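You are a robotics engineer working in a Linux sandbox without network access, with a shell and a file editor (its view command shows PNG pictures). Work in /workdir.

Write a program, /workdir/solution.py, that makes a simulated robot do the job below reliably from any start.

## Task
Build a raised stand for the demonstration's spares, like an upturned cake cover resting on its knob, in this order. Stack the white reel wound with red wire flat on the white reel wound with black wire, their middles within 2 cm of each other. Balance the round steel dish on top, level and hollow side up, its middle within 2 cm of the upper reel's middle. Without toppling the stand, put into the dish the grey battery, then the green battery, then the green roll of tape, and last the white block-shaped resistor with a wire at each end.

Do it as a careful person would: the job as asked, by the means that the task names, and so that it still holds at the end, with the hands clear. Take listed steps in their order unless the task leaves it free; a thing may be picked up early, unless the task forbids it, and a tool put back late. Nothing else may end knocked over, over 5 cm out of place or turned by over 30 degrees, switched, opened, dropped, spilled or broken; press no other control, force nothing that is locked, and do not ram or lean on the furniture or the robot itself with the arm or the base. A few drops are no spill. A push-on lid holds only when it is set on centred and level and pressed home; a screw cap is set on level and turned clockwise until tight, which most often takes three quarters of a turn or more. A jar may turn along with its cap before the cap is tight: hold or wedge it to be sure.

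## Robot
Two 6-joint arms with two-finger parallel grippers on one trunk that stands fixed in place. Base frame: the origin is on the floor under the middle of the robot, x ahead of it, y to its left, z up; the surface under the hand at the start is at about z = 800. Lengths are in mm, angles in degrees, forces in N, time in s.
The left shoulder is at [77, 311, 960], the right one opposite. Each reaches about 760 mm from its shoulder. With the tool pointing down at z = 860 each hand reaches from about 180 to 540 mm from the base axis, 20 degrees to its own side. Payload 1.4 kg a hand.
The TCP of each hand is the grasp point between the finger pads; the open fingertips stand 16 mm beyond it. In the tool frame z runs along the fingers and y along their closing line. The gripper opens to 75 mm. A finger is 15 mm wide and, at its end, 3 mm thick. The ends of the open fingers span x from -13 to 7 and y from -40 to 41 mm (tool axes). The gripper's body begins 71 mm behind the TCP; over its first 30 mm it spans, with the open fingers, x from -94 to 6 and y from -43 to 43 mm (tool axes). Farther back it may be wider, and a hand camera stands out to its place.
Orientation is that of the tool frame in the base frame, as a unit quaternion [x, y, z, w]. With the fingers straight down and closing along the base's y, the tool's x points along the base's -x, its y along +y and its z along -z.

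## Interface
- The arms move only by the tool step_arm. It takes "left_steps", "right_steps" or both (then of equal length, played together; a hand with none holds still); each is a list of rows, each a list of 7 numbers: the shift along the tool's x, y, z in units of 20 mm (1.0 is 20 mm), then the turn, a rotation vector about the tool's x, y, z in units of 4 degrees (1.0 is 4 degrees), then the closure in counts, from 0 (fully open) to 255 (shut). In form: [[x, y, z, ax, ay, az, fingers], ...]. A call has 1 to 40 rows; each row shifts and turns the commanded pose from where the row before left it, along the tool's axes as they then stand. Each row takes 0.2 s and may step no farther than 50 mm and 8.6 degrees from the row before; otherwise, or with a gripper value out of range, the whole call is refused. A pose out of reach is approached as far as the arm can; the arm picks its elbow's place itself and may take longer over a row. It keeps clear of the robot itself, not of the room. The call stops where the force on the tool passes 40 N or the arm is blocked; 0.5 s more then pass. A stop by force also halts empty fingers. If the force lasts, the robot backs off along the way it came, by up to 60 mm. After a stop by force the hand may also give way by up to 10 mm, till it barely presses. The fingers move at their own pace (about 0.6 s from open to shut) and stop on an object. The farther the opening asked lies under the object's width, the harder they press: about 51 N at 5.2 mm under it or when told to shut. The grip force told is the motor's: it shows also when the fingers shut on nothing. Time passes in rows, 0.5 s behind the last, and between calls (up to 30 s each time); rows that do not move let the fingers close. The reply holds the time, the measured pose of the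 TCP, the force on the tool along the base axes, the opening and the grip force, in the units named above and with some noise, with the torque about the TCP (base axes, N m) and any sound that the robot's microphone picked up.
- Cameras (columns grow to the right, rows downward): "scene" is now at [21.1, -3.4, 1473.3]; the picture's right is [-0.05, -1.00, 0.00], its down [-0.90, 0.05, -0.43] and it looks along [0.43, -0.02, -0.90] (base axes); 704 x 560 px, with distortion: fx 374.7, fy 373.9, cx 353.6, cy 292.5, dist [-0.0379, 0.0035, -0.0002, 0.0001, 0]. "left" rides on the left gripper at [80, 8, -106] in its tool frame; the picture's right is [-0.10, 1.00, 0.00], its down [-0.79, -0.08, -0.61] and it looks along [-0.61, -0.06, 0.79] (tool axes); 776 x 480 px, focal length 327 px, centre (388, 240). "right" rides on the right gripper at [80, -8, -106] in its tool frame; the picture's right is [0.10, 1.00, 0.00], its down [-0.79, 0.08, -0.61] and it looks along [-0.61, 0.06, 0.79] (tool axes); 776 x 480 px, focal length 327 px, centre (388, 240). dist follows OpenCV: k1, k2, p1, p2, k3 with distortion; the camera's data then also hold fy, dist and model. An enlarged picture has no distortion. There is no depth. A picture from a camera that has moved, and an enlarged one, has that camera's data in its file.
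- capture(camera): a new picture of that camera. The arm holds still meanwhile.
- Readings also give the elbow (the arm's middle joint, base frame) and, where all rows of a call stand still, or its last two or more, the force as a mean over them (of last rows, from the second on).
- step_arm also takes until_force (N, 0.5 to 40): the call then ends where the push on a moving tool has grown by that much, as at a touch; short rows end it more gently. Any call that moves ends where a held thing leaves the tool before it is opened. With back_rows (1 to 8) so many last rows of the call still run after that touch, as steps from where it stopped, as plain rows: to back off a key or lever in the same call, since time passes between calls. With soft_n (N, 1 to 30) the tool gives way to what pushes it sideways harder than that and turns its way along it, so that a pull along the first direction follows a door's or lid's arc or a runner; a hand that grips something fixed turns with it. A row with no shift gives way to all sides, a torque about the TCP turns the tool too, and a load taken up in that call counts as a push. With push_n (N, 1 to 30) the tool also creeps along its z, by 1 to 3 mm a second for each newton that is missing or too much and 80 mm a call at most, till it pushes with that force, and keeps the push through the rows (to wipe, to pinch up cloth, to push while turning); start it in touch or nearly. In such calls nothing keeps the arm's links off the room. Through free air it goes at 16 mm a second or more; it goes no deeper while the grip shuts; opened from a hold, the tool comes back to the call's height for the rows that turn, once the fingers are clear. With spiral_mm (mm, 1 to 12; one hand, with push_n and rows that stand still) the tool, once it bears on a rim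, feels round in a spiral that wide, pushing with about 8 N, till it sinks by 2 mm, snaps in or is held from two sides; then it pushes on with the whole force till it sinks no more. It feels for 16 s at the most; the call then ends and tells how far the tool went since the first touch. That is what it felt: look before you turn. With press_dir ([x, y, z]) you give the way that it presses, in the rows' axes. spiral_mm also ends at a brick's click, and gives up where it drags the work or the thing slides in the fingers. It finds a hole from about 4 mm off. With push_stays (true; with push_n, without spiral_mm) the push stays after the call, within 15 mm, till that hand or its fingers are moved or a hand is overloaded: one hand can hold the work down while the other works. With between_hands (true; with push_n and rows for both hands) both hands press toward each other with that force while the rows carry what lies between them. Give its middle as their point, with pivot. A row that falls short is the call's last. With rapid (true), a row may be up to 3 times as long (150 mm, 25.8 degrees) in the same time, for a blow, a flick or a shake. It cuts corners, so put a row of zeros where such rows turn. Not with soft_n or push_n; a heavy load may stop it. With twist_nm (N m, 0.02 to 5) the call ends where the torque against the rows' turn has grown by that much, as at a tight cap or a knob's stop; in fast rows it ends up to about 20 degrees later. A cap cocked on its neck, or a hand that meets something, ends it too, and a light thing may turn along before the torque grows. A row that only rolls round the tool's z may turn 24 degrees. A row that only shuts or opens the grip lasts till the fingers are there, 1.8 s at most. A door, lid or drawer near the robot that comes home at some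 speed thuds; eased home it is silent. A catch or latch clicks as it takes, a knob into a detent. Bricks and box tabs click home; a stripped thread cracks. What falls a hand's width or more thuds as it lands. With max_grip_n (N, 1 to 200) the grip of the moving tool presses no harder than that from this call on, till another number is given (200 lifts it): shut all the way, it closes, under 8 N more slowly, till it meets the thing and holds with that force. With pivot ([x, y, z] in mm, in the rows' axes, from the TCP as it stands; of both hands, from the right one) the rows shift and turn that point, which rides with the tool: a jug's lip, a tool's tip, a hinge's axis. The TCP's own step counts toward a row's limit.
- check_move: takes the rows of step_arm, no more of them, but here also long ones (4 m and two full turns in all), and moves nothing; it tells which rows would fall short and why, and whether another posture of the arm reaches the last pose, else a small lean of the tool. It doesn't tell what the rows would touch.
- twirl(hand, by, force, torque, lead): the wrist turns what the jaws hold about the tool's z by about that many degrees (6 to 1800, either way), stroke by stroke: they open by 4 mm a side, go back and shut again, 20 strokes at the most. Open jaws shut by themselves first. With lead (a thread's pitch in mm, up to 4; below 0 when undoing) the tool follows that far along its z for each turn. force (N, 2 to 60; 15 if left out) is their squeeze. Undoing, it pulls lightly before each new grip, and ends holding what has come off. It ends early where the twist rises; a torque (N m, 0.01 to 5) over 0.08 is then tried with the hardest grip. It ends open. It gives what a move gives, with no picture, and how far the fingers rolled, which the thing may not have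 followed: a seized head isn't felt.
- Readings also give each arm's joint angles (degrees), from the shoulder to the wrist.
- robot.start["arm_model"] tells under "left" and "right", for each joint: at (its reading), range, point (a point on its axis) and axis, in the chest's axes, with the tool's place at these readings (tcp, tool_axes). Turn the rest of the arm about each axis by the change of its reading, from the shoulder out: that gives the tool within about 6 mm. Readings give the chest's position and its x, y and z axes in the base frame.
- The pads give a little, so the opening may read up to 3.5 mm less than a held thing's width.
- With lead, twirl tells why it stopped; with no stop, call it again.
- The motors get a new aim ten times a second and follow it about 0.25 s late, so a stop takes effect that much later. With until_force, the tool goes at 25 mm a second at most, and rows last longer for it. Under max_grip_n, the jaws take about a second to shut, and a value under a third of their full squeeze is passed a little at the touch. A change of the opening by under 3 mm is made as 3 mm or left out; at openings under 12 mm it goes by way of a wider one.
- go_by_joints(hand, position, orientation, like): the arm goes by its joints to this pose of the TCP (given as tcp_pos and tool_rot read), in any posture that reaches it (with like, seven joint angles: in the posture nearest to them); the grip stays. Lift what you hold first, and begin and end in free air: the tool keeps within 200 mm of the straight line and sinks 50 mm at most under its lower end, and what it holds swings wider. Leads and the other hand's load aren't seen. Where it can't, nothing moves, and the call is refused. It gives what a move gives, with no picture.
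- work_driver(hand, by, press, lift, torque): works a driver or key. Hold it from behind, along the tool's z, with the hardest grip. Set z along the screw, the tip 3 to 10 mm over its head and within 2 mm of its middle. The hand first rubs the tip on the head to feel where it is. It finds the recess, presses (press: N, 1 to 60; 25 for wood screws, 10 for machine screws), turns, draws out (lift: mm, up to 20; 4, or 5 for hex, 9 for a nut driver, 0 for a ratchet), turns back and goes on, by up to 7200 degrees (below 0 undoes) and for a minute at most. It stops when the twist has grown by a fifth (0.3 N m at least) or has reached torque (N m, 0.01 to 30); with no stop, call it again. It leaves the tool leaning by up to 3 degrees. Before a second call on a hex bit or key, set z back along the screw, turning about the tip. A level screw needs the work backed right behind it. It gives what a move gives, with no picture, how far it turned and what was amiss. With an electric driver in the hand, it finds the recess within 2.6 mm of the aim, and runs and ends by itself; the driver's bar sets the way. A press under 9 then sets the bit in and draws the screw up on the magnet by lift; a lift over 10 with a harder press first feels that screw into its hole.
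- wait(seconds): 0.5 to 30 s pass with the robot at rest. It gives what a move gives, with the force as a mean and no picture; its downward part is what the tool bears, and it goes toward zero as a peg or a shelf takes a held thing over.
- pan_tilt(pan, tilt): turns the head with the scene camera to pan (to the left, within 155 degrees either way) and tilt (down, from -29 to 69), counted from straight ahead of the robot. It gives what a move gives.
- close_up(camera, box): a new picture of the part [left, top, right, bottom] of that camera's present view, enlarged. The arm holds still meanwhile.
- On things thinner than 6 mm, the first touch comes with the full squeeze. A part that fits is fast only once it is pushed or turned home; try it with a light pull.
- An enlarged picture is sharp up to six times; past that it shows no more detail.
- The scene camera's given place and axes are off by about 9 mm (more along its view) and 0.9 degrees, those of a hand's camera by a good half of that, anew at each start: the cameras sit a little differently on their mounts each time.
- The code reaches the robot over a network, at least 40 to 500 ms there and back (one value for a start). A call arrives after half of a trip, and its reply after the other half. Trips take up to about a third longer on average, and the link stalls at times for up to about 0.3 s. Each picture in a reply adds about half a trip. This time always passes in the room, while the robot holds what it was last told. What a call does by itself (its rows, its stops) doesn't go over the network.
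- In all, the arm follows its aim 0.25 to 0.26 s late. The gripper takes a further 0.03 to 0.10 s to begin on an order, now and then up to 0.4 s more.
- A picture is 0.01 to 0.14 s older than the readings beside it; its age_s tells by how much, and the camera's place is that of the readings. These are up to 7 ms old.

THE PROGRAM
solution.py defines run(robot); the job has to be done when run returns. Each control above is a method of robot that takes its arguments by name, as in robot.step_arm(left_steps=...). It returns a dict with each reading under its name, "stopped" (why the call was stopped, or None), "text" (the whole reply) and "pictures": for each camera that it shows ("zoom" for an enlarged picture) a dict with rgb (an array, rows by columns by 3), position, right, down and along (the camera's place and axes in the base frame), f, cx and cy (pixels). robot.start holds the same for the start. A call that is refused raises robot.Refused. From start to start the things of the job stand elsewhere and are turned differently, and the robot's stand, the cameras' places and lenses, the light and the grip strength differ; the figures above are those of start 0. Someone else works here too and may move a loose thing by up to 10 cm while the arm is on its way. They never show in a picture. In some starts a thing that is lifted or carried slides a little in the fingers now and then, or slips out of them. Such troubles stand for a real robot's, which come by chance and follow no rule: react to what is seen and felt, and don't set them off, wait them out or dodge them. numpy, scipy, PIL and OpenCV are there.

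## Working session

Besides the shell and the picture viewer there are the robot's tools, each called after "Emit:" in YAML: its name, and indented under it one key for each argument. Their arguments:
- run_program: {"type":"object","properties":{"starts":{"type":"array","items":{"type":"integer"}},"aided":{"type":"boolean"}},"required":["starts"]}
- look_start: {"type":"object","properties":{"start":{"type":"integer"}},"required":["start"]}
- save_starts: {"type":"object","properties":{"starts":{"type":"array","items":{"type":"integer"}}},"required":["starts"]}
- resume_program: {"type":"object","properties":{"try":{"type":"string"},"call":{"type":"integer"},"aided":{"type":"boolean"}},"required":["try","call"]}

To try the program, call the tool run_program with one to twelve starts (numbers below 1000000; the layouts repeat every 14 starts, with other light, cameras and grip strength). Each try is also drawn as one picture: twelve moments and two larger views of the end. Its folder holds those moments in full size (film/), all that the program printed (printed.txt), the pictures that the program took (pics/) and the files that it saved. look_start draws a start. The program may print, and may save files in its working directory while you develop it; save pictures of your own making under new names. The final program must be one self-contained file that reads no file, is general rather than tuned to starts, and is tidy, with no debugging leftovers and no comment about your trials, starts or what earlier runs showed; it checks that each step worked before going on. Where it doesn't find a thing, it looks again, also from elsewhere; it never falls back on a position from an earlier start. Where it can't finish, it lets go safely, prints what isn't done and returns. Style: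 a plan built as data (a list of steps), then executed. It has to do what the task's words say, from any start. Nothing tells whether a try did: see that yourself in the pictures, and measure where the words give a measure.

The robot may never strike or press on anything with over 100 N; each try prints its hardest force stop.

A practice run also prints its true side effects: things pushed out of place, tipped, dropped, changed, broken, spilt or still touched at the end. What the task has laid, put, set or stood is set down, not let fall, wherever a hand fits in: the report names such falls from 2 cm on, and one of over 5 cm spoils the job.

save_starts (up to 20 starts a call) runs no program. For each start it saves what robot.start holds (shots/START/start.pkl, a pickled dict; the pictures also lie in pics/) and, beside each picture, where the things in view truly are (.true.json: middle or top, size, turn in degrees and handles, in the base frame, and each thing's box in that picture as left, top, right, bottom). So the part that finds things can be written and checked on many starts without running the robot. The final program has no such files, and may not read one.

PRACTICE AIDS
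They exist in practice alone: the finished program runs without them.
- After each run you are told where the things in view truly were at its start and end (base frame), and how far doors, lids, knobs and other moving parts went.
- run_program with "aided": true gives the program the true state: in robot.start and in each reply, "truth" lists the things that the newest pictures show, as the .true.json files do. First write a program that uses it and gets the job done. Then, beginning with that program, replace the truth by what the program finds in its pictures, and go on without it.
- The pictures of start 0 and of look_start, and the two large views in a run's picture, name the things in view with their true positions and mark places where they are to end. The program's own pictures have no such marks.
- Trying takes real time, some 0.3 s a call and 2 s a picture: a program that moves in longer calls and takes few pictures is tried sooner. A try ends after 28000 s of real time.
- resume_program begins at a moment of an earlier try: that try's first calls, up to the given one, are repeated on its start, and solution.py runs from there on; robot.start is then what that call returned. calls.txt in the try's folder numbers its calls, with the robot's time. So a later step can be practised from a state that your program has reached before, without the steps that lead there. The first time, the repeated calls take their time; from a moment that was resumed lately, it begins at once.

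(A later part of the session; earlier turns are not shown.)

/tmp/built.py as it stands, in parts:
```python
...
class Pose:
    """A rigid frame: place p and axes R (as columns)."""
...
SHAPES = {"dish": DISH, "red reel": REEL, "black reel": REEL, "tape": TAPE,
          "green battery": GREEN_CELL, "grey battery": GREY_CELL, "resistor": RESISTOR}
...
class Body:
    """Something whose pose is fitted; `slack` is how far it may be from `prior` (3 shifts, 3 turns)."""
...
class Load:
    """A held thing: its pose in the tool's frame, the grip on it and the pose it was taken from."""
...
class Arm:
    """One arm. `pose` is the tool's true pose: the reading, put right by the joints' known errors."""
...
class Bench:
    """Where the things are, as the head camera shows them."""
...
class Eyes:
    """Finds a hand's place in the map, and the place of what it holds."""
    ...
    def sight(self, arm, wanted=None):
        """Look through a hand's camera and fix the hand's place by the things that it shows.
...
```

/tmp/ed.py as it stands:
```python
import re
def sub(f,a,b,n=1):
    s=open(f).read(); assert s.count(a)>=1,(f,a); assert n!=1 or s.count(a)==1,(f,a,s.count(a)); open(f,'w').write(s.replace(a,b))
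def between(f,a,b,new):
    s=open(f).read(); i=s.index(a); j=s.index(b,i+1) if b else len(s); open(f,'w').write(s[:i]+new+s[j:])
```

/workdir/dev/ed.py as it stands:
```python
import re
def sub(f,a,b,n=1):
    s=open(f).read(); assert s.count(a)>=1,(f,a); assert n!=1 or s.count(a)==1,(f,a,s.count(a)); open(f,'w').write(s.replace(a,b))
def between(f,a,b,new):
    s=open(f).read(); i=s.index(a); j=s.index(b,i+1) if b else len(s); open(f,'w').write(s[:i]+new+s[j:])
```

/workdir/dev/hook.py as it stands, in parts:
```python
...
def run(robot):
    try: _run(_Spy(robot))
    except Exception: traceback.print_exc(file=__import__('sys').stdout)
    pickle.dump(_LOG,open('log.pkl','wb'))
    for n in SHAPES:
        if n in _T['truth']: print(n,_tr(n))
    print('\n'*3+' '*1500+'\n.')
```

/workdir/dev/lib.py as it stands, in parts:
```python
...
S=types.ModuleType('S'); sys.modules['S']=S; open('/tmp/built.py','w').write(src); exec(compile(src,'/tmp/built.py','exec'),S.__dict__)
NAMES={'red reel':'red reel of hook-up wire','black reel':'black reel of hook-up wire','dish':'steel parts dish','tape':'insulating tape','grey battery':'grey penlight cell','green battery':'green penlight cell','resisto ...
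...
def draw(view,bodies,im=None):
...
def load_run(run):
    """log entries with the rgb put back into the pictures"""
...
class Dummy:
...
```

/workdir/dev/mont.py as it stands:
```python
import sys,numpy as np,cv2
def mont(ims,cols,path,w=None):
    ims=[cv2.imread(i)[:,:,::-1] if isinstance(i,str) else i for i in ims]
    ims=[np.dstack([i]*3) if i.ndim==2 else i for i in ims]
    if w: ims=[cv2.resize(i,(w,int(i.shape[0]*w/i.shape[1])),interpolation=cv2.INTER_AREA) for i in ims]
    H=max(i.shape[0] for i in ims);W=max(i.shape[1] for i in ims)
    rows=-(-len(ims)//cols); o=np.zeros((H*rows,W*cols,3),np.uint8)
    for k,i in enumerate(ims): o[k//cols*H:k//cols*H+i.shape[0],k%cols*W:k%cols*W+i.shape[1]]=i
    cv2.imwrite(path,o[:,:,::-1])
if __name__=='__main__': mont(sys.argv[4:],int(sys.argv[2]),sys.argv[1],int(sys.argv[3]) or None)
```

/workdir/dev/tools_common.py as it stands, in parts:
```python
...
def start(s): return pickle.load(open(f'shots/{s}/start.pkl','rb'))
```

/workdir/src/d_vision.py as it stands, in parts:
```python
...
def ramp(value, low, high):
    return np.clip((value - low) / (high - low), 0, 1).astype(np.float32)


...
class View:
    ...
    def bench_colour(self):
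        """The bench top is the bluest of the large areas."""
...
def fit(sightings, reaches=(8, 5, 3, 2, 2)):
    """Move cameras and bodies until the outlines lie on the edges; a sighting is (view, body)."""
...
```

Emit:
run_program:
  starts: [0,2,3,5]
  aided: true

```text
start 0: the program ran to its end; ended at 344 s after 274 calls; force stops 0; side effects: none; picture: runs/009_start0/film.png
truly, at the start (base frame, mm): red reel of hook-up wire middle [477.0, 265.0, 812.0], turned -150.0 degrees; black reel of hook-up wire middle [454.0, 7.0, 812.0], turned 18.0 degrees; steel parts dish middle [430.0, 130.0, 821.0], turned -90.0 degrees; green penlight cell middle [335.0, -314.0, 807.0], turned 136.0 degrees; insulating tape middle [507.0, -126.0, 809.0], turned -50.0 degrees; cement power resistor middle [359.0, -188.0, 804.0], turned -11.0 degrees; calculator clear key middle [591.0, -141.0, 816.0], slid to -0.0 (shut 0.0, open 2.0); calculator zero key middle [591.0, -164.0, 816.0], slid to -0.0 (shut 0.0, open 2.0); calculator equals key middle [591.0, -187.0, 816.0], slid to -0.0 (shut 0.0, open 2.0); calculator plus key middle [591.0, -210.0, 816.0], slid to -0.0 (shut 0.0, open 2.0); calculator one key middle [614.0, -141.0, 816.0], slid to -0.0 (shut 0.0, open 2.0); calculator two key middle [614.0, -164.0, 816.0], slid to -0.0 (shut 0.0, open 2.0); calculator three key middle [614.0, -187.0, 816.0], slid to -0.0 (shut 0.0, open 2.0); calculator minus key middle [614.0, -210.0, 816.0], slid to -0.0 (shut 0.0, open 2.0)
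truly, at the end (base frame, mm): red reel of hook-up wire middle [455.0, 5.0, 836.0], turned -167.0 degrees; black reel of hook-up wire middle [454.0, 7.0, 812.0], turned 18.0 degrees; steel parts dish middle [457.0, 4.0, 869.0], turned -103.0 degrees; grey penlight cell middle [468.0, -34.0, 869.0], turned -173.0 degrees; green penlight cell middle [466.0, -13.0, 869.0], turned -172.0 degrees; insulating tape middle [460.0, 29.0, 871.0], turned -65.0 degrees; cement power resistor middle [422.0, -2.0, 866.0], turned 98.0 degrees
truly, parts that move: calculator clear key slides from 0 (shut) to 2 (open) mm: -0 at the start, -0 to -0 on the way, -0 at the end; calculator zero key slides from 0 (shut) to 2 (open) mm: -0 at the start, -0 to -0 on the way, -0 at the end; calculator equals key slides from 0 (shut) to 2 (open) mm: -0 at the start, -0 to -0 on the way, -0 at the end; calculator plus key slides from 0 (shut) to 2 (open) mm: -0 at the start, -0 to -0 on the way, -0 at the end; calculator one key slides from 0 (shut) to 2 (open) mm: -0 at the start, -0 to -0 on the way, -0 at the end; calculator two key slides from 0 (shut) to 2 (open) mm: -0 at the start, -0 to -0 on the way, -0 at the end; calculator three key slides from 0 (shut) to 2 (open) mm: -0 at the start, -0 to -0 on the way, -0 at the end; calculator minus key slides from 0 (shut) to 2 (open) mm: -0 at the start, -0 to -0 on the way, -0 at the end
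5 0.  0.  0. ] at [425.6  -2.4 886.3] tilt 0.2 | true [421.0, -1.0, 888.0] tilt 1 yaw 98.0 RELERR [ 0.2  2.8 -1.7]
[265 330s]   sight right dish fix [ 0.   0.   0.  -0.   0.1 -0. ] [dish:0.9] load 0.83 d[2.6 0.  6.5 0.  0.  0. ] at [426.2  -4.2 869.4] tilt 0.2 | true [422.0, -2.0, 878.0] tilt 1 yaw 98.0 RELERR [ 0.1  2.1 -8.6]
[266 331s]   grip right (16,) 16.0 moved [-0.1 -1.2 -1.5] | true [422.0, -2.0, 866.0] tilt 0 yaw 98.0
[274 343s] SURVEY 2.1s
[274 343s]   map resistor [426.3  -5.4 866.5] yaw 97 tilt 0.0 | true [422.0, -2.0, 866.0] tilt 0 yaw 98.0
The stand is built and the spares are in the dish.
dish | true [457.0, 4.0, 869.0] tilt 0 yaw -103.0
red reel | true [455.0, 5.0, 836.0] tilt 0 yaw -167.0
black reel | true [454.0, 7.0, 812.0] tilt 0 yaw 18.0
tape | true [460.0, 29.0, 871.0] tilt 0 yaw -65.0
green battery | true [466.0, -13.0, 869.0] tilt 10 yaw -172.0
grey battery | true [468.0, -34.0, 869.0] tilt 4 yaw -173.0
resistor | true [422.0, -2.0, 866.0] tilt 0 yaw 98.0



                                                                                                                                                                                                                                                                                                                                                                                                                                                                                                                                                                                                                                                                                                                                                                                                                                                                                                                                                                                                                                                                                                                                                                                                                                                                                                                                                                                                                                                           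                                                                                                 
.

start 2: the program ran to its end; ended at 401 s after 312 calls; force stops 0; side effects: none; picture: runs/009_start2/film.png
truly, at the start (base frame, mm): red reel of hook-up wire middle [416.0, 335.0, 812.0], turned 19.0 degrees; black reel of hook-up wire middle [398.0, -4.0, 812.0], turned 152.0 degrees; steel parts dish middle [415.0, 126.0, 821.0], turned -4.0 degrees; grey penlight cell middle [407.0, -316.0, 807.0], turned 118.0 degrees; green penlight cell middle [497.0, -321.0, 807.0], turned 104.0 degrees; insulating tape middle [463.0, -138.0, 809.0], turned -168.0 degrees; cement power resistor middle [333.0, -100.0, 804.0], turned 19.0 degrees; calculator clear key middle [591.0, -141.0, 816.0], slid to -0.0 (shut 0.0, open 2.0); calculator zero key middle [591.0, -164.0, 816.0], slid to -0.0 (shut 0.0, open 2.0); calculator equals key middle [591.0, -187.0, 816.0], slid to -0.0 (shut 0.0, open 2.0); calculator plus key middle [591.0, -210.0, 816.0], slid to -0.0 (shut 0.0, open 2.0); red supply lead middle [661.0, 338.0, 814.0]; calculator one key middle [614.0, -141.0, 816.0], slid to -0.0 (shut 0.0, open 2.0); calculator two key middle [614.0, -164.0, 816.0], slid to -0.0 (shut 0.0, open 2.0); calculator three key middle [614.0, -187.0, 816.0], slid to -0.0 (shut 0.0, open 2.0); calculator minus key middle [614.0, -210.0, 816.0], slid to -0.0 (shut 0.0, open 2.0)
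truly, at the end (base frame, mm): black reel of hook-up wire middle [398.0, -4.0, 812.0], turned 152.0 degrees; steel parts dish middle [399.0, -7.0, 869.0], turned -18.0 degrees; grey penlight cell middle [364.0, 12.0, 869.0], turned -110.0 degrees; green penlight cell middle [383.0, 6.0, 869.0], turned -109.0 degrees; insulating tape middle [423.0, -9.0, 871.0], turned 166.0 degrees; cement power resistor middle [389.0, -42.0, 866.0], turned -19.0 degrees
truly, parts that move: calculator clear key slides from 0 (shut) to 2 (open) mm: -0 at the start, -0 to -0 on the way, -0 at the end; calculator zero key slides from 0 (shut) to 2 (open) mm: -0 at the start, -0 to -0 on the way, -0 at the end; calculator equals key slides from 0 (shut) to 2 (open) mm: -0 at the start, -0 to -0 on the way, -0 at the end; calculator plus key slides from 0 (shut) to 2 (open) mm: -0 at the start, -0 to -0 on the way, -0 at the end; calculator one key slides from 0 (shut) to 2 (open) mm: -0 at the start, -0 to -0 on the way, -0 at the end; calculator two key slides from 0 (shut) to 2 (open) mm: -0 at the start, -0 to -0 on the way, -0 at the end; calculator three key slides from 0 (shut) to 2 (open) mm: -0 at the start, -0 to -0 on the way, -0 at the end; calculator minus key slides from 0 (shut) to 2 (open) mm: -0 at the start, -0 to -0 on the way, -0 at the end
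7s]   sight right dish fix [-0.   0.1  0.  -0.  -0.   0. ] [dish:0.8] load 0.80 d[0.6 0.  1.4 0.  0.  0. ] at [391.7 -45.3 874.6] tilt 0.1 | true [389.0, -41.0, 878.0] tilt 0 yaw -19.0 RELERR [-2.   1.2 -3.4]
[304 391s]   grip right (16,) 16.0 moved [-0.9 -0.6 -2.4] | true [390.0, -40.0, 866.0] tilt 0 yaw -22.0
[312 399s] SURVEY 2.1s
[312 399s]   map grey battery [371.5   6.2 869. ] yaw 72 tilt 0.0 | true [364.0, 12.0, 869.0] tilt 40 yaw -110.0
[312 399s]   map resistor [393.3 -46.4 866.5] yaw 161 tilt 0.0 | true [389.0, -42.0, 866.0] tilt 0 yaw -19.0
The stand is built and the spares are in the dish.
dish | true [399.0, -7.0, 869.0] tilt 0 yaw -18.0
red reel | true [398.0, -6.0, 836.0] tilt 0 yaw -28.0
black reel | true [398.0, -4.0, 812.0] tilt 0 yaw 152.0
tape | true [423.0, -9.0, 871.0] tilt 0 yaw 166.0
green battery | true [383.0, 6.0, 869.0] tilt 27 yaw -109.0
grey battery | true [364.0, 12.0, 869.0] tilt 40 yaw -110.0
resistor | true [389.0, -42.0, 866.0] tilt 0 yaw -19.0



                                                                                                                                                                                                                                                                                                                                                                                                                                                                                                                                                                                                                                                                                                                                                                                                                                                                                                                                                                                                                                                                                                                                                                                                                                                                                                                                                                                                                                                           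                                                                                                 
.

start 3: the program ran to its end; ended at 489 s after 360 calls; force stops 0; side effects: none; picture: runs/009_start3/film.png
truly, at the start (base frame, mm): red reel of hook-up wire middle [431.0, 399.0, 812.0], turned 19.0 degrees; black reel of hook-up wire middle [438.0, 35.0, 812.0], turned 168.0 degrees; steel parts dish middle [437.0, 162.0, 821.0], turned -93.0 degrees; grey penlight cell middle [533.0, -286.0, 807.0], turned 54.0 degrees; green penlight cell middle [328.0, -122.0, 807.0], turned 129.0 degrees; insulating tape middle [545.0, -5.0, 809.0], turned 46.0 degrees; cement power resistor middle [399.0, -87.0, 804.0], turned -133.0 degrees; calculator plus key middle [591.0, -160.0, 816.0], slid to -0.0 (shut 0.0, open 2.0); calculator equals key middle [591.0, -137.0, 816.0], slid to -0.0 (shut 0.0, open 2.0); black meter lead plug middle [656.0, -337.0, 840.0], turned -90.0 degrees; calculator minus key middle [614.0, -160.0, 816.0], slid to -0.0 (shut 0.0, open 2.0); red meter lead plug middle [656.0, -363.0, 840.0], turned -90.0 degrees; calculator zero key middle [591.0, -114.0, 816.0], slid to -0.0 (shut 0.0, open 2.0); calculator three key middle [614.0, -137.0, 816.0], slid to -0.0 (shut 0.0, open 2.0); calculator times key middle [636.0, -160.0, 816.0], slid to -0.0 (shut 0.0, open 2.0); calculator two key middle [614.0, -114.0, 816.0], slid to -0.0 (shut 0.0, open 2.0)
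truly, at the end (base frame, mm): steel parts dish middle [437.0, 32.0, 869.0], turned -112.0 degrees; grey penlight cell middle [404.0, 53.0, 869.0], turned 71.0 degrees; green penlight cell middle [417.0, 26.0, 869.0], turned 70.0 degrees; insulating tape middle [459.0, 19.0, 871.0], turned 60.0 degrees; cement power resistor middle [399.0, -87.0, 804.0], turned -133.0 degrees
truly, parts that move: calculator plus key slides from 0 (shut) to 2 (open) mm: -0 at the start, -0 to -0 on the way, -0 at the end; calculator equals key slides from 0 (shut) to 2 (open) mm: -0 at the start, -0 to -0 on the way, -0 at the end; calculator minus key slides from 0 (shut) to 2 (open) mm: -0 at the start, -0 to -0 on the way, -0 at the end; calculator zero key slides from 0 (shut) to 2 (open) mm: -0 at the start, -0 to -0 on the way, -0 at the end; calculator three key slides from 0 (shut) to 2 (open) mm: -0 at the start, -0 to -0 on the way, -0 at the end; calculator times key slides from 0 (shut) to 2 (open) mm: -0 at the start, -0 to -0 on the way, -0 at the end; calculator two key slides from 0 (shut) to 2 (open) mm: -0 at the start, -0 to -0 on the way, -0 at the end; pen click button slides from 0 (shut) to 6 (open) mm: -0 at the start, -0 to -0 on the way, -0 at the end
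.1 -0.2 -0.2  0.   0.  -0. ] [dish:0.5 resis:0.5]
[338 456s]   sight right resistor fix [0. 0. 0. 0. 0. 0.] [!dish !resis]
Trying to put the resistor into the dish: the resistor isn't where it was
[346 464s] SURVEY 1.7s
[346 464s] CHOOSE ('resistor', 'dish') ('right', 'yaw 48 lean 34 side -0', 'room 14') 0.1s
[348 473s]   sight right resistor fix [-0.  -0.1  0.2  0.1 -0.1 -0. ] [dish:0.5 resis:0.5]
[352 478s]   sight right resistor fix [0. 0. 0. 0. 0. 0.] [!dish !resis]
Trying to put the resistor into the dish: the resistor isn't where it was
[360 486s] SURVEY 1.6s
Not done: put the resistor into the dish
dish | true [437.0, 32.0, 869.0] tilt 0 yaw -112.0
red reel | true [438.0, 34.0, 836.0] tilt 0 yaw -32.0
black reel | true [438.0, 35.0, 812.0] tilt 0 yaw 168.0
tape | true [459.0, 19.0, 871.0] tilt 0 yaw 60.0
green battery | true [417.0, 26.0, 869.0] tilt 7 yaw 70.0
grey battery | true [404.0, 53.0, 869.0] tilt 0 yaw 71.0
resistor | true [399.0, -87.0, 804.0] tilt 0 yaw -133.0



                                                                                                                                                                                                                                                                                                                                                                                                                                                                                                                                                                                                                                                                                                                                                                                                                                                                                                                                                                                                                                                                                                                                                                                                                                                                                                                                                                                                                                                           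                                                                                                 
.

start 5: the program ran to its end; ended at 253 s after 234 calls; force stops 0; side effects: none; picture: runs/009_start5/film.png
truly, at the start (base frame, mm): red reel of hook-up wire middle [412.0, 273.0, 812.0], turned 156.0 degrees; black reel of hook-up wire middle [406.0, -65.0, 812.0], turned -134.0 degrees; steel parts dish middle [420.0, 118.0, 821.0], turned -91.0 degrees; grey penlight cell middle [357.0, -271.0, 807.0], turned 27.0 degrees; green penlight cell middle [299.0, -341.0, 807.0], turned -83.0 degrees; insulating tape middle [448.0, -178.0, 809.0], turned -120.0 degrees; cement power resistor middle [335.0, -180.0, 804.0], turned -115.0 degrees; red supply lead middle [611.0, 338.0, 814.0]; black supply lead middle [645.0, 304.0, 815.0]; red lead alligator clip middle [588.0, 123.0, 803.0], turned -104.0 degrees; pen click button middle [541.0, 51.0, 804.0], slid to -0.0 (shut 0.0, open 6.0); black lead alligator clip middle [650.0, 126.0, 803.0], turned -98.0 degrees; ballpoint pen middle [608.0, 66.0, 811.0], turned -167.0 degrees; ten-way switch block middle [670.0, 93.0, 810.0], turned -90.0 degrees; calculator clear key middle [541.0, -141.0, 816.0], slid to -0.0 (shut 0.0, open 2.0); calculator zero key middle [541.0, -164.0, 816.0], slid to -0.0 (shut 0.0, open 2.0)
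truly, at the end (base frame, mm): red reel of hook-up wire middle [412.0, 273.0, 812.0], turned 156.0 degrees; black reel of hook-up wire middle [406.0, -65.0, 812.0], turned -134.0 degrees; steel parts dish middle [420.0, 118.0, 821.0], turned -91.0 degrees; grey penlight cell middle [357.0, -271.0, 807.0], turned 27.0 degrees; green penlight cell middle [299.0, -341.0, 807.0], turned -83.0 degrees; insulating tape middle [448.0, -178.0, 809.0], turned -120.0 degrees; cement power resistor middle [335.0, -180.0, 804.0], turned -115.0 degrees; red meter lead plug middle [606.0, -413.0, 840.0], turned -90.0 degrees; red meter lead middle [620.0, -592.0, 806.0]; black meter lead middle [626.0, -594.0, 806.0]; black meter lead plug middle [606.0, -387.0, 840.0], turned -90.0 degrees
truly, parts that move: pen click button slides from 0 (shut) to 6 (open) mm: -0 at the start, -0 to -0 on the way, -0 at the end; calculator clear key slides from 0 (shut) to 2 (open) mm: -0 at the start, -0 to -0 on the way, -0 at the end; calculator zero key slides from 0 (shut) to 2 (open) mm: -0 at the start, -0 to -0 on the way, -0 at the end; calculator equals key slides from 0 (shut) to 2 (open) mm: -0 at the start, -0 to -0 on the way, -0 at the end; calculator plus key slides from 0 (shut) to 2 (open) mm: -0 at the start, -0 to -0 on the way, -0 at the end; calculator one key slides from 0 (shut) to 2 (open) mm: -0 at the start, -0 to -0 on the way, -0 at the end; calculator two key slides from 0 (shut) to 2 (open) mm: -0 at the start, -0 to -0 on the way, -0 at the end; calculator three key slides from 0 (shut) to 2 (open) mm: -0 at the start, -0 to -0 on the way, -0 at the end
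0]
[217 240s]   sight right None fix [ 0.1  0.7  0.1  0.3 -0.2  0.4] [dish:0.9 tape:1.0 resis:1.0]
[220 245s]   sight right None fix [ 0.3 -0.5  1.4 -0.  -0.1 -0.1] [tape:1.0 !grey ]
[223 248s]   sight right None fix [0. 0. 0. 0. 0. 0.] []
Trying to put the red reel on the black reel: the red reel is nowhere to be seen
[234 251s] SURVEY 1.1s
[234 251s]   MISSING {'red reel', 'black reel'}
Not done: put the red reel on the black reel; put the dish on the red reel; put the grey battery into the dish; put the green battery into the dish; put the tape into the dish; put the resistor into the dish
dish | true [420.0, 118.0, 821.0] tilt 0 yaw -91.0
red reel | true [412.0, 273.0, 812.0] tilt 0 yaw 156.0
black reel | true [406.0, -65.0, 812.0] tilt 0 yaw -134.0
tape | true [448.0, -178.0, 809.0] tilt 0 yaw -120.0
green battery | true [299.0, -341.0, 807.0] tilt 0 yaw -83.0
grey battery | true [357.0, -271.0, 807.0] tilt 0 yaw 27.0
resistor | true [335.0, -180.0, 804.0] tilt 0 yaw -115.0



                                                                                                                                                                                                                                                                                                                                                                                                                                                                                                                                                                                                                                                                                                                                                                                                                                                                                                                                                                                                                                                                                                                                                                                                                                                                                                                                                                                                                                                           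                                                                                                 
.
```

```bash
cd /workdir && ls runs && grep -v "^ *$" runs/009_start3/printed.txt | cut -c1-230 | sed -n '/CHOOSE (.resistor/,$p' | head -24; head -12 runs/009_start5/printed.txt | cut -c1-200; ls runs/009_start5/pics | grep png | head -20 | tr '\n' ' '; ls runs/009_start3/pics | grep png | tail -24 | tr '\n' ' '
```

```text
002_start0
003_start0
004_start0
005_start1
006_start10
007_start0
008_start0
009_start0
009_start2
009_start3
009_start5
[286 369s] CHOOSE ('resistor', 'dish') ('right', 'yaw 48 lean 34 side -0', 'room 14') 0.1s
[288 377s]   sight right resistor fix [-7.3 -2.8 -3.9 -0.3  0.6  0.7] [dish:0.6 !resis]
Trying to put the resistor into the dish: the resistor isn't where it was
[296 385s] SURVEY 1.6s
[296 385s] CHOOSE ('resistor', 'dish') ('right', 'yaw 48 lean 34 side -0', 'room 14') 0.1s
[298 393s]   sight right resistor fix [-0.6 -0.4  0.   0.1 -0.1  0. ] [dish:0.5 !resis]
Trying to put the resistor into the dish: the resistor isn't where it was
[306 402s] SURVEY 1.6s
[306 402s] CHOOSE ('resistor', 'dish') ('right', 'yaw 48 lean 34 side -0', 'room 14') 0.1s
[308 410s]   sight right resistor fix [-0.4 -0.2 -0.2 -0.  -0.1  0. ] [dish:0.5 resis:0.5]
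[311 413s]   sight right resistor fix [0. 0. 0. 0. 0. 0.] [!dish !resis]
Trying to put the resistor into the dish: the resistor isn't where it was
[319 422s] SURVEY 1.5s
[319 422s] CHOOSE ('resistor', 'dish') ('right', 'yaw 48 lean 34 side -0', 'room 14') 0.1s
[321 430s]   sight right resistor fix [-0.1 -0.2  0.2  0.1 -0.1 -0. ] [dish:0.5 resis:0.5]
[325 435s]   sight right resistor fix [0. 0. 0. 0. 0. 0.] [!dish !resis]
Trying to put the resistor into the dish: the resistor isn't where it was
[333 444s] SURVEY 1.6s
[333 444s] CHOOSE ('resistor', 'dish') ('right', 'yaw 48 lean 34 side 0', 'room 14') 0.1s
[335 452s]   sight right resistor fix [-0.1 -0.2 -0.2  0.   0.  -0. ] [dish:0.5 resis:0.5]
[338 456s]   sight right resistor fix [0. 0. 0. 0. 0. 0.] [!dish !resis]
Trying to put the resistor into the dish: the resistor isn't where it was
[346 464s] SURVEY 1.7s
[346 464s] CHOOSE ('resistor', 'dish') ('right', 'yaw 48 lean 34 side -0', 'room 14') 0.1s
[14 10s] SURVEY 7.3s
[14 10s]   map dish [416.1 114.9 821. ] yaw 0 tilt 0.0 | true [420.0, 118.0, 821.0] tilt 0 yaw -91.0
[14 10s]   map tape [ 444.2 -179.4  809.5] yaw 0 tilt 0.0 | true [448.0, -178.0, 809.0] tilt 0 yaw -120.0
[14 10s]   map green battery [ 296.3 -341.1  807. ] yaw 97 tilt 0.0 | true [299.0, -341.0, 807.0] tilt 0 yaw -83.0
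[14 10s]   map grey battery [ 354.3 -272.2  807. ] yaw 27 tilt 0.0 | true [357.0, -271.0, 807.0] tilt 0 yaw 27.0
[14 10s]   map resistor [ 332.1 -181.6  804.5] yaw 65 tilt 0.0 | true [335.0, -180.0, 804.0] tilt 0 yaw -115.0
[14 10s]   MISSING {'red reel', 'black reel'}
[16 23s]   sight left None fix [ -7.  -10.7   4.   -1.4  -2.1   2.3] [dish:1.0 tape:1.0 !grey  resis:0.8]
[18 25s]   sight left None fix [-1.4 -0.3 -3.  -0.2 -0.3 -0.3] [dish:0.9 tape:1.0 !grey  resis:1.0]
[21 28s]   sight left None fix [-2.7  2.5  1.5  0.5 -0.3 -0.4] [dish:0.8]
[24 32s]   sight left None fix [-2.7  5.   1.  -0.2 -0.4 -0.4] [dish:0.9]
[27 35s]   sight left None fix [0. 0. 0. 0. 0. 0.] []
000_left.png 000_right.png 000_scene.png 007_scene.png 008_zoom.png 009_zoom.png 010_zoom.png 011_zoom.png 012_zoom.png 013_zoom.png 014_zoom.png 016_zoom.png 019_left.png 021_left.png 022_left.png 025_left.png 026_left.png 028_left.png 029_left.png 032_left.png 356_zoom.png 357_zoom.png 358_zoom.png 360_right.png 364_right.png 368_zoom.png 369_zoom.png 370_zoom.png 372_zoom.png 373_zoom.png 375_right.png 378_right.png 382_zoom.png 383_zoom.png 384_zoom.png 385_zoom.png 386_zoom.png 389_right.png 393_right.png 397_zoom.png 398_zoom.png 399_zoom.png 400_zoom.png 401_zoom.png 
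```

```bash
cd /workdir && ./py dev/mont.py /tmp/m1.png 3 640 runs/009_start5/pics/{008,009}_zoom.png runs/009_start5/pics/021_left.png runs/009_start3/pics/{389,393}_right.png runs/009_start3/pics/401_zoom.png
```

```text
(no output)
```

View /tmp/m1.png

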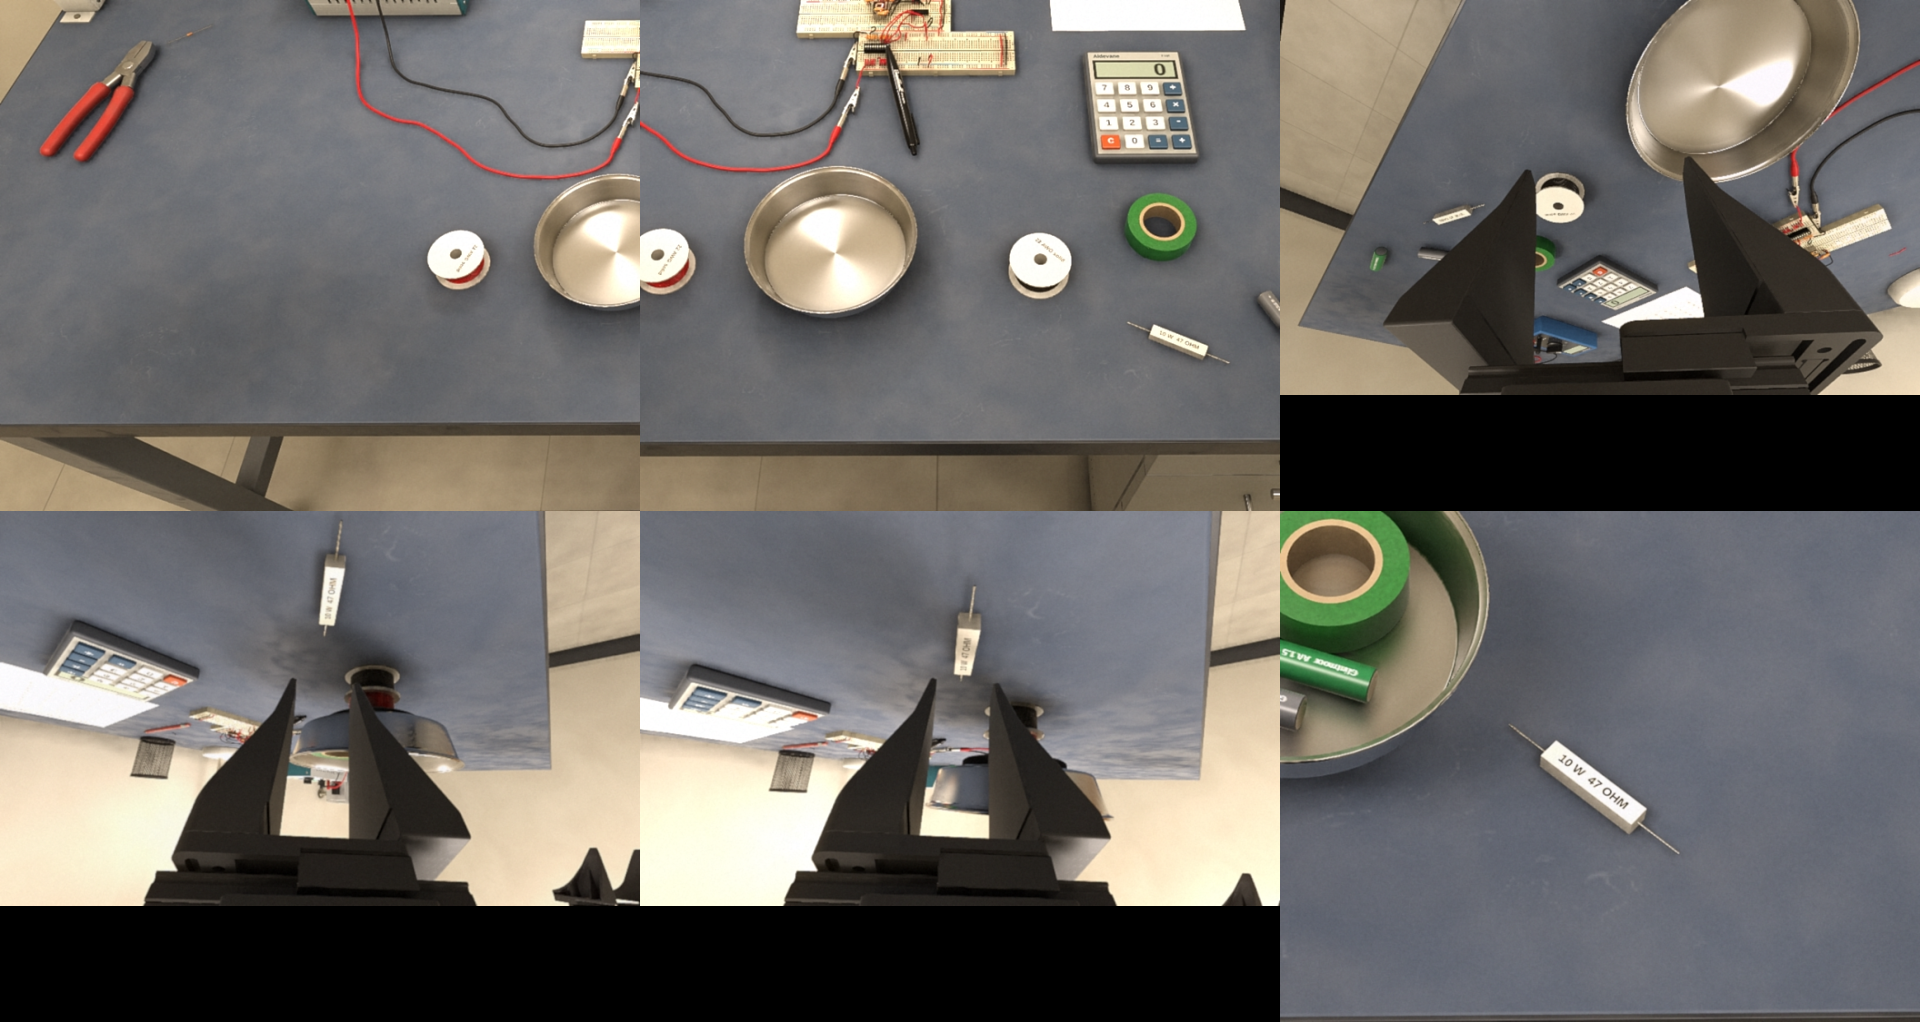

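```bash
cd /workdir && cat > /tmp/e6.py <<'E'
from ed import *
f='src/d_vision.py'
between(f,'        r, g, b = cv2.split(cv2.GaussianBlur','    def bench_colour','''        smooth = cv2.GaussianBlur(self.rgb, (0, 0), 0.7)
        r, g, b = cv2.split(smooth / self.bench_colour())
        bright = (r + g + b) / 3
        warm, green, red = ((more - less) / (bright + 0.1) for more, less in ((r, b), (g, (r + b) / 2), (r, g)))
        # Whatever isn't the bench is warmer, greener or, where the picture burns out, much brighter.
        tint = np.max([warm, green, (bright - 1.3) / 3], 0)
        self.channels = {"bright": bright / 4, "green": g - (r + b) / 2, "tint": np.minimum(tint, 0.25) * 2,
                         "any": np.log(cv2.merge([r, g, b]) + 0.25) / 2}
        green, red = ramp(green, 0.15, 0.3), ramp(red, 0.35, 0.6)
        plain = ramp(tint, 0.05, 0.11) * (1 - green) * (1 - red)
        self.colours = {"other": ramp(np.maximum(tint, -warm - 0.1), 0.06, 0.13), "green": green, "red": red,
                        "white": plain * np.maximum(ramp(bright, 1.45, 1.8), ramp(smooth.min(2), 210, 240)),
                        "grey": plain * (1 - ramp(bright, 1.7, 2.1)) * ramp(bright, 0.45, 0.65)}

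''')
E
./py /tmp/e6.py; grep -n '"warm"' src/*; cat > dev/replay.py <<'E'
"""replay the sights of runs offline with the present code"""
from lib import *
P=lambda v: None if v is None else S.Pose(*v)
INV={v:k for k,v in NAMES.items()}
class R:
    def __init__(s,r): s.r=r
    def capture(s,camera): return s.r
def states(run):
    L=load_run(run); s=int(run.split('start')[-1]); st=None
    f=f'{run}/start.pkl'
    st=pickle.load(open(f,'rb')) if os.path.exists(f) else pickle.load(open(f'shots/{s}/start.pkl','rb'))
    for i,(c,a,r) in enumerate(L):
        if c!='state': continue
        arm=S.Arm(Dummy(st),r['side'])
        for k in('mount','reading','sighted'): setattr(arm,k,P(r[k]))
        for k in('mount_known','errors','joints','opening'): setattr(arm,k,r[k])
        arm.errors=arm.errors.copy()
        if r['load']:
            arm.load=S.Load(r['load'][0],P(r['load'][2]),None,None); arm.load.in_hand=P(r['load'][1])
        b=S.Bench.__new__(S.Bench); b.things={n:P(v) for n,v in r['things'].items()}
        reply=L[i+1][2]
        yield arm,b,S.Eyes(R(reply),b),r['wanted'],reply
def truth_of(reply): return {INV[t['name']]:t for t in reply.get('truth') or [] if t['name'] in INV}
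def spy_align():
    out={}
    f=S.Eyes.align
    def g(s,view,start,marks,wanted):
        r=f(s,view,start,marks,wanted); sc=sum(b.match*b.seen for b in r[1].values())
        if 'sc' not in out or sc>out['sc']: out.update(sc=sc,view=view,marks=marks,r=r)
        return r
    S.Eyes.align=g; return out
if __name__=='__main__':
    out=spy_align(); ims=[]
    for run in sys.argv[1:]:
        n=0
        for arm,b,eyes,w,reply in states(run):
            out.clear(); pre=arm.pose; seen=eyes.sight(arm,w); n+=1
            v=out['view']; v.camera.pose=out['r'][0]; f=reply['pictures'][arm.side]['file']
            bad=[]
            for name,pose in out['marks'].items():
                if name in seen: continue
                bd=S.Body(pose,(1,1,0,0,0,0),S.SHAPES[name].outlines); cam=v.camera; v.camera=S.Body(cam.pose); S.fit([(v,bd)],(3,2,2)); v.camera=cam
                if bd.seen>0.45 or name==w: bad.append((name,bd))
            if bad:
                print(f[5:],w,[(n,round(x.match,2),round(x.seen,2)) for n,x in bad],{n:round(x.match,2) for n,x in out['r'][1].items()})
                if len(ims)<12: ims.append(draw(v,[x for _,x in bad]+list(out['r'][1].values())))
        print(run,n,'sights')
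    if ims: mont(ims,3,'/tmp/m1.png',660)
E
sed -i "s/    try: _run(_Spy(robot))/    pickle.dump({k:({c:{u:w for u,w in p.items() if u!='rgb'} for c,p in v.items()} if k=='pictures' else v) for k,v in robot.start.items()},open('start.pkl','wb'))\n    try: _run(_Spy(robot))/" dev/hook.py; ./py dev/replay.py runs/009_start{0,2,3}
```

```text
009_start0/pics/027_left.png red reel [('black reel', np.float64(0.37), np.float64(0.87))] {'dish': np.float64(0.77), 'red reel': np.float64(1.0)}
009_start0/pics/031_left.png red reel [('black reel', np.float64(0.16), np.float64(0.71))] {'dish': np.float64(0.73), 'red reel': np.float64(1.0)}
009_start0/pics/037_left.png None [('black reel', np.float64(0.33), np.float64(0.84))] {'dish': np.float64(0.83)}
009_start0/pics/040_left.png black reel [('green battery', np.float64(0.96), np.float64(0.63))] {'black reel': np.float64(0.96), 'tape': np.float64(1.0), 'resistor': np.float64(1.0)}
009_start0/pics/044_left.png black reel [('green battery', np.float64(0.91), np.float64(0.51))] {'black reel': np.float64(0.88), 'tape': np.float64(1.0), 'resistor': np.float64(1.0)}
009_start0/pics/053_left.png black reel [('green battery', np.float64(0.9), np.float64(0.46))] {'black reel': np.float64(0.91), 'resistor': np.float64(1.0)}
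009_start0/pics/087_left.png dish [('tape', np.float64(0.23), np.float64(1.0))] {'dish': np.float64(0.86), 'red reel': np.float64(0.91)}
009_start0/pics/140_right.png grey battery [('resistor', np.float64(1.0), np.float64(1.0))] {'dish': np.float64(0.56), 'tape': np.float64(1.0), 'grey battery': np.float64(0.98)}
009_start0/pics/143_right.png grey battery [('dish', np.float64(0.15), np.float64(0.47)), ('resistor', np.float64(1.0), np.float64(1.0))] {'tape': np.float64(1.0), 'grey battery': np.float64(0.83)}
009_start0/pics/149_right.png None [('resistor', np.float64(1.0), np.float64(1.0))] {}
009_start0/pics/238_right.png tape [('dish', np.float64(0.16), np.float64(0.47))] {'tape': np.float64(0.97)}
009_start0/pics/283_right.png resistor [('resistor', np.float64(0.55), np.float64(1.0))] {}
runs/009_start0 48 sights
009_start2/pics/038_left.png black reel [('grey battery', np.float64(0.89), np.float64(1.0))] {'black reel': np.float64(1.0), 'resistor': np.float64(1.0)}
009_start2/pics/041_left.png black reel [('grey battery', np.float64(0.93), np.float64(0.83))] {'black reel': np.float64(0.83), 'tape': np.float64(1.0), 'resistor': np.float64(1.0)}
009_start2/pics/045_left.png black reel [('grey battery', np.float64(0.71), np.float64(0.78))] {'black reel': np.float64(0.87), 'tape': np.float64(1.0), 'resistor': np.float64(1.0)}
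009_start2/pics/074_right.png resistor [('resistor', np.float64(0.7), np.float64(1.0))] {'dish': np.float64(0.72), 'tape': np.float64(1.0)}
009_start2/pics/120_left.png dish [('resistor', np.float64(1.0), np.float64(1.0))] {'dish': np.float64(0.88), 'tape': np.float64(0.48)}
009_start2/pics/125_left.png None [('tape', np.float64(0.31), np.float64(0.75)), ('resistor', np.float64(1.0), np.float64(1.0))] {}
009_start2/pics/161_right.png grey battery [('grey battery', np.float64(0.0), np.float64(1.0))] {'green battery': np.float64(1.0)}
009_start2/pics/315_right.png resistor [('dish', np.float64(0.09), np.float64(0.83))] {'resistor': np.float64(0.68)}
009_start2/pics/321_right.png resistor [('dish', np.float64(0.35), np.float64(0.79)), ('resistor', np.float64(0.57), np.float64(1.0))] {}
009_start2/pics/327_right.png None [('dish', np.float64(0.39), np.float64(0.88))] {}
runs/009_start2 56 sights
009_start3/pics/082_left.png tape [('grey battery', np.float64(0.5), np.float64(0.55))] {'red reel': np.float64(1.0), 'tape': np.float64(1.0)}
009_start3/pics/092_left.png None [('grey battery', np.float64(0.48), np.float64(0.89)), ('resistor', np.float64(0.53), np.float64(0.47))] {'red reel': np.float64(1.0)}
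009_start3/pics/126_left.png dish [('resistor', np.float64(1.0), np.float64(0.59))] {'dish': np.float64(0.83), 'red reel': np.float64(0.67), 'tape': np.float64(1.0)}
009_start3/pics/137_left.png None [('resistor', np.float64(1.0), np.float64(0.5))] {'red reel': np.float64(0.82), 'tape': np.float64(0.98)}
009_start3/pics/174_right.png grey battery [('dish', np.float64(0.4), np.float64(0.97)), ('resistor', np.float64(0.94), np.float64(1.0))] {'grey battery': np.float64(1.0)}
009_start3/pics/180_right.png grey battery [('dish', np.float64(0.38), np.float64(0.89)), ('resistor', np.float64(0.98), np.float64(1.0))] {'grey battery': np.float64(0.98)}
009_start3/pics/187_right.png None [('dish', np.float64(0.32), np.float64(0.99)), ('resistor', np.float64(0.98), np.float64(1.0))] {}
009_start3/pics/244_left.png dish [('resistor', np.float64(0.0), np.float64(0.61))] {'dish': np.float64(0.91)}
009_start3/pics/249_left.png dish [('resistor', np.float64(0.0), np.float64(0.52))] {'dish': np.float64(0.71)}
009_start3/pics/292_left.png dish [('resistor', np.float64(0.35), np.float64(1.0))] {'dish': np.float64(0.91)}
009_start3/pics/297_left.png dish [('resistor', np.float64(0.06), np.float64(1.0))] {'dish': np.float64(0.95)}
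009_start3/pics/304_left.png dish [('resistor', np.float64(0.04), np.float64(1.0))] {'dish': np.float64(0.95)}
009_start3/pics/310_left.png dish [('resistor', np.float64(0.0), np.float64(1.0))] {'dish': np.float64(0.92)}
009_start3/pics/349_right.png resistor [('resistor', np.float64(0.72), np.float64(1.0))] {}
009_start3/pics/364_right.png resistor [('resistor', np.float64(0.72), np.float64(1.0))] {}
009_start3/pics/378_right.png resistor [('resistor', np.float64(0.64), np.float64(1.0))] {}
009_start3/pics/393_right.png resistor [('resistor', np.float64(0.62), np.float64(1.0))] {}
runs/009_start3 57 sights
```

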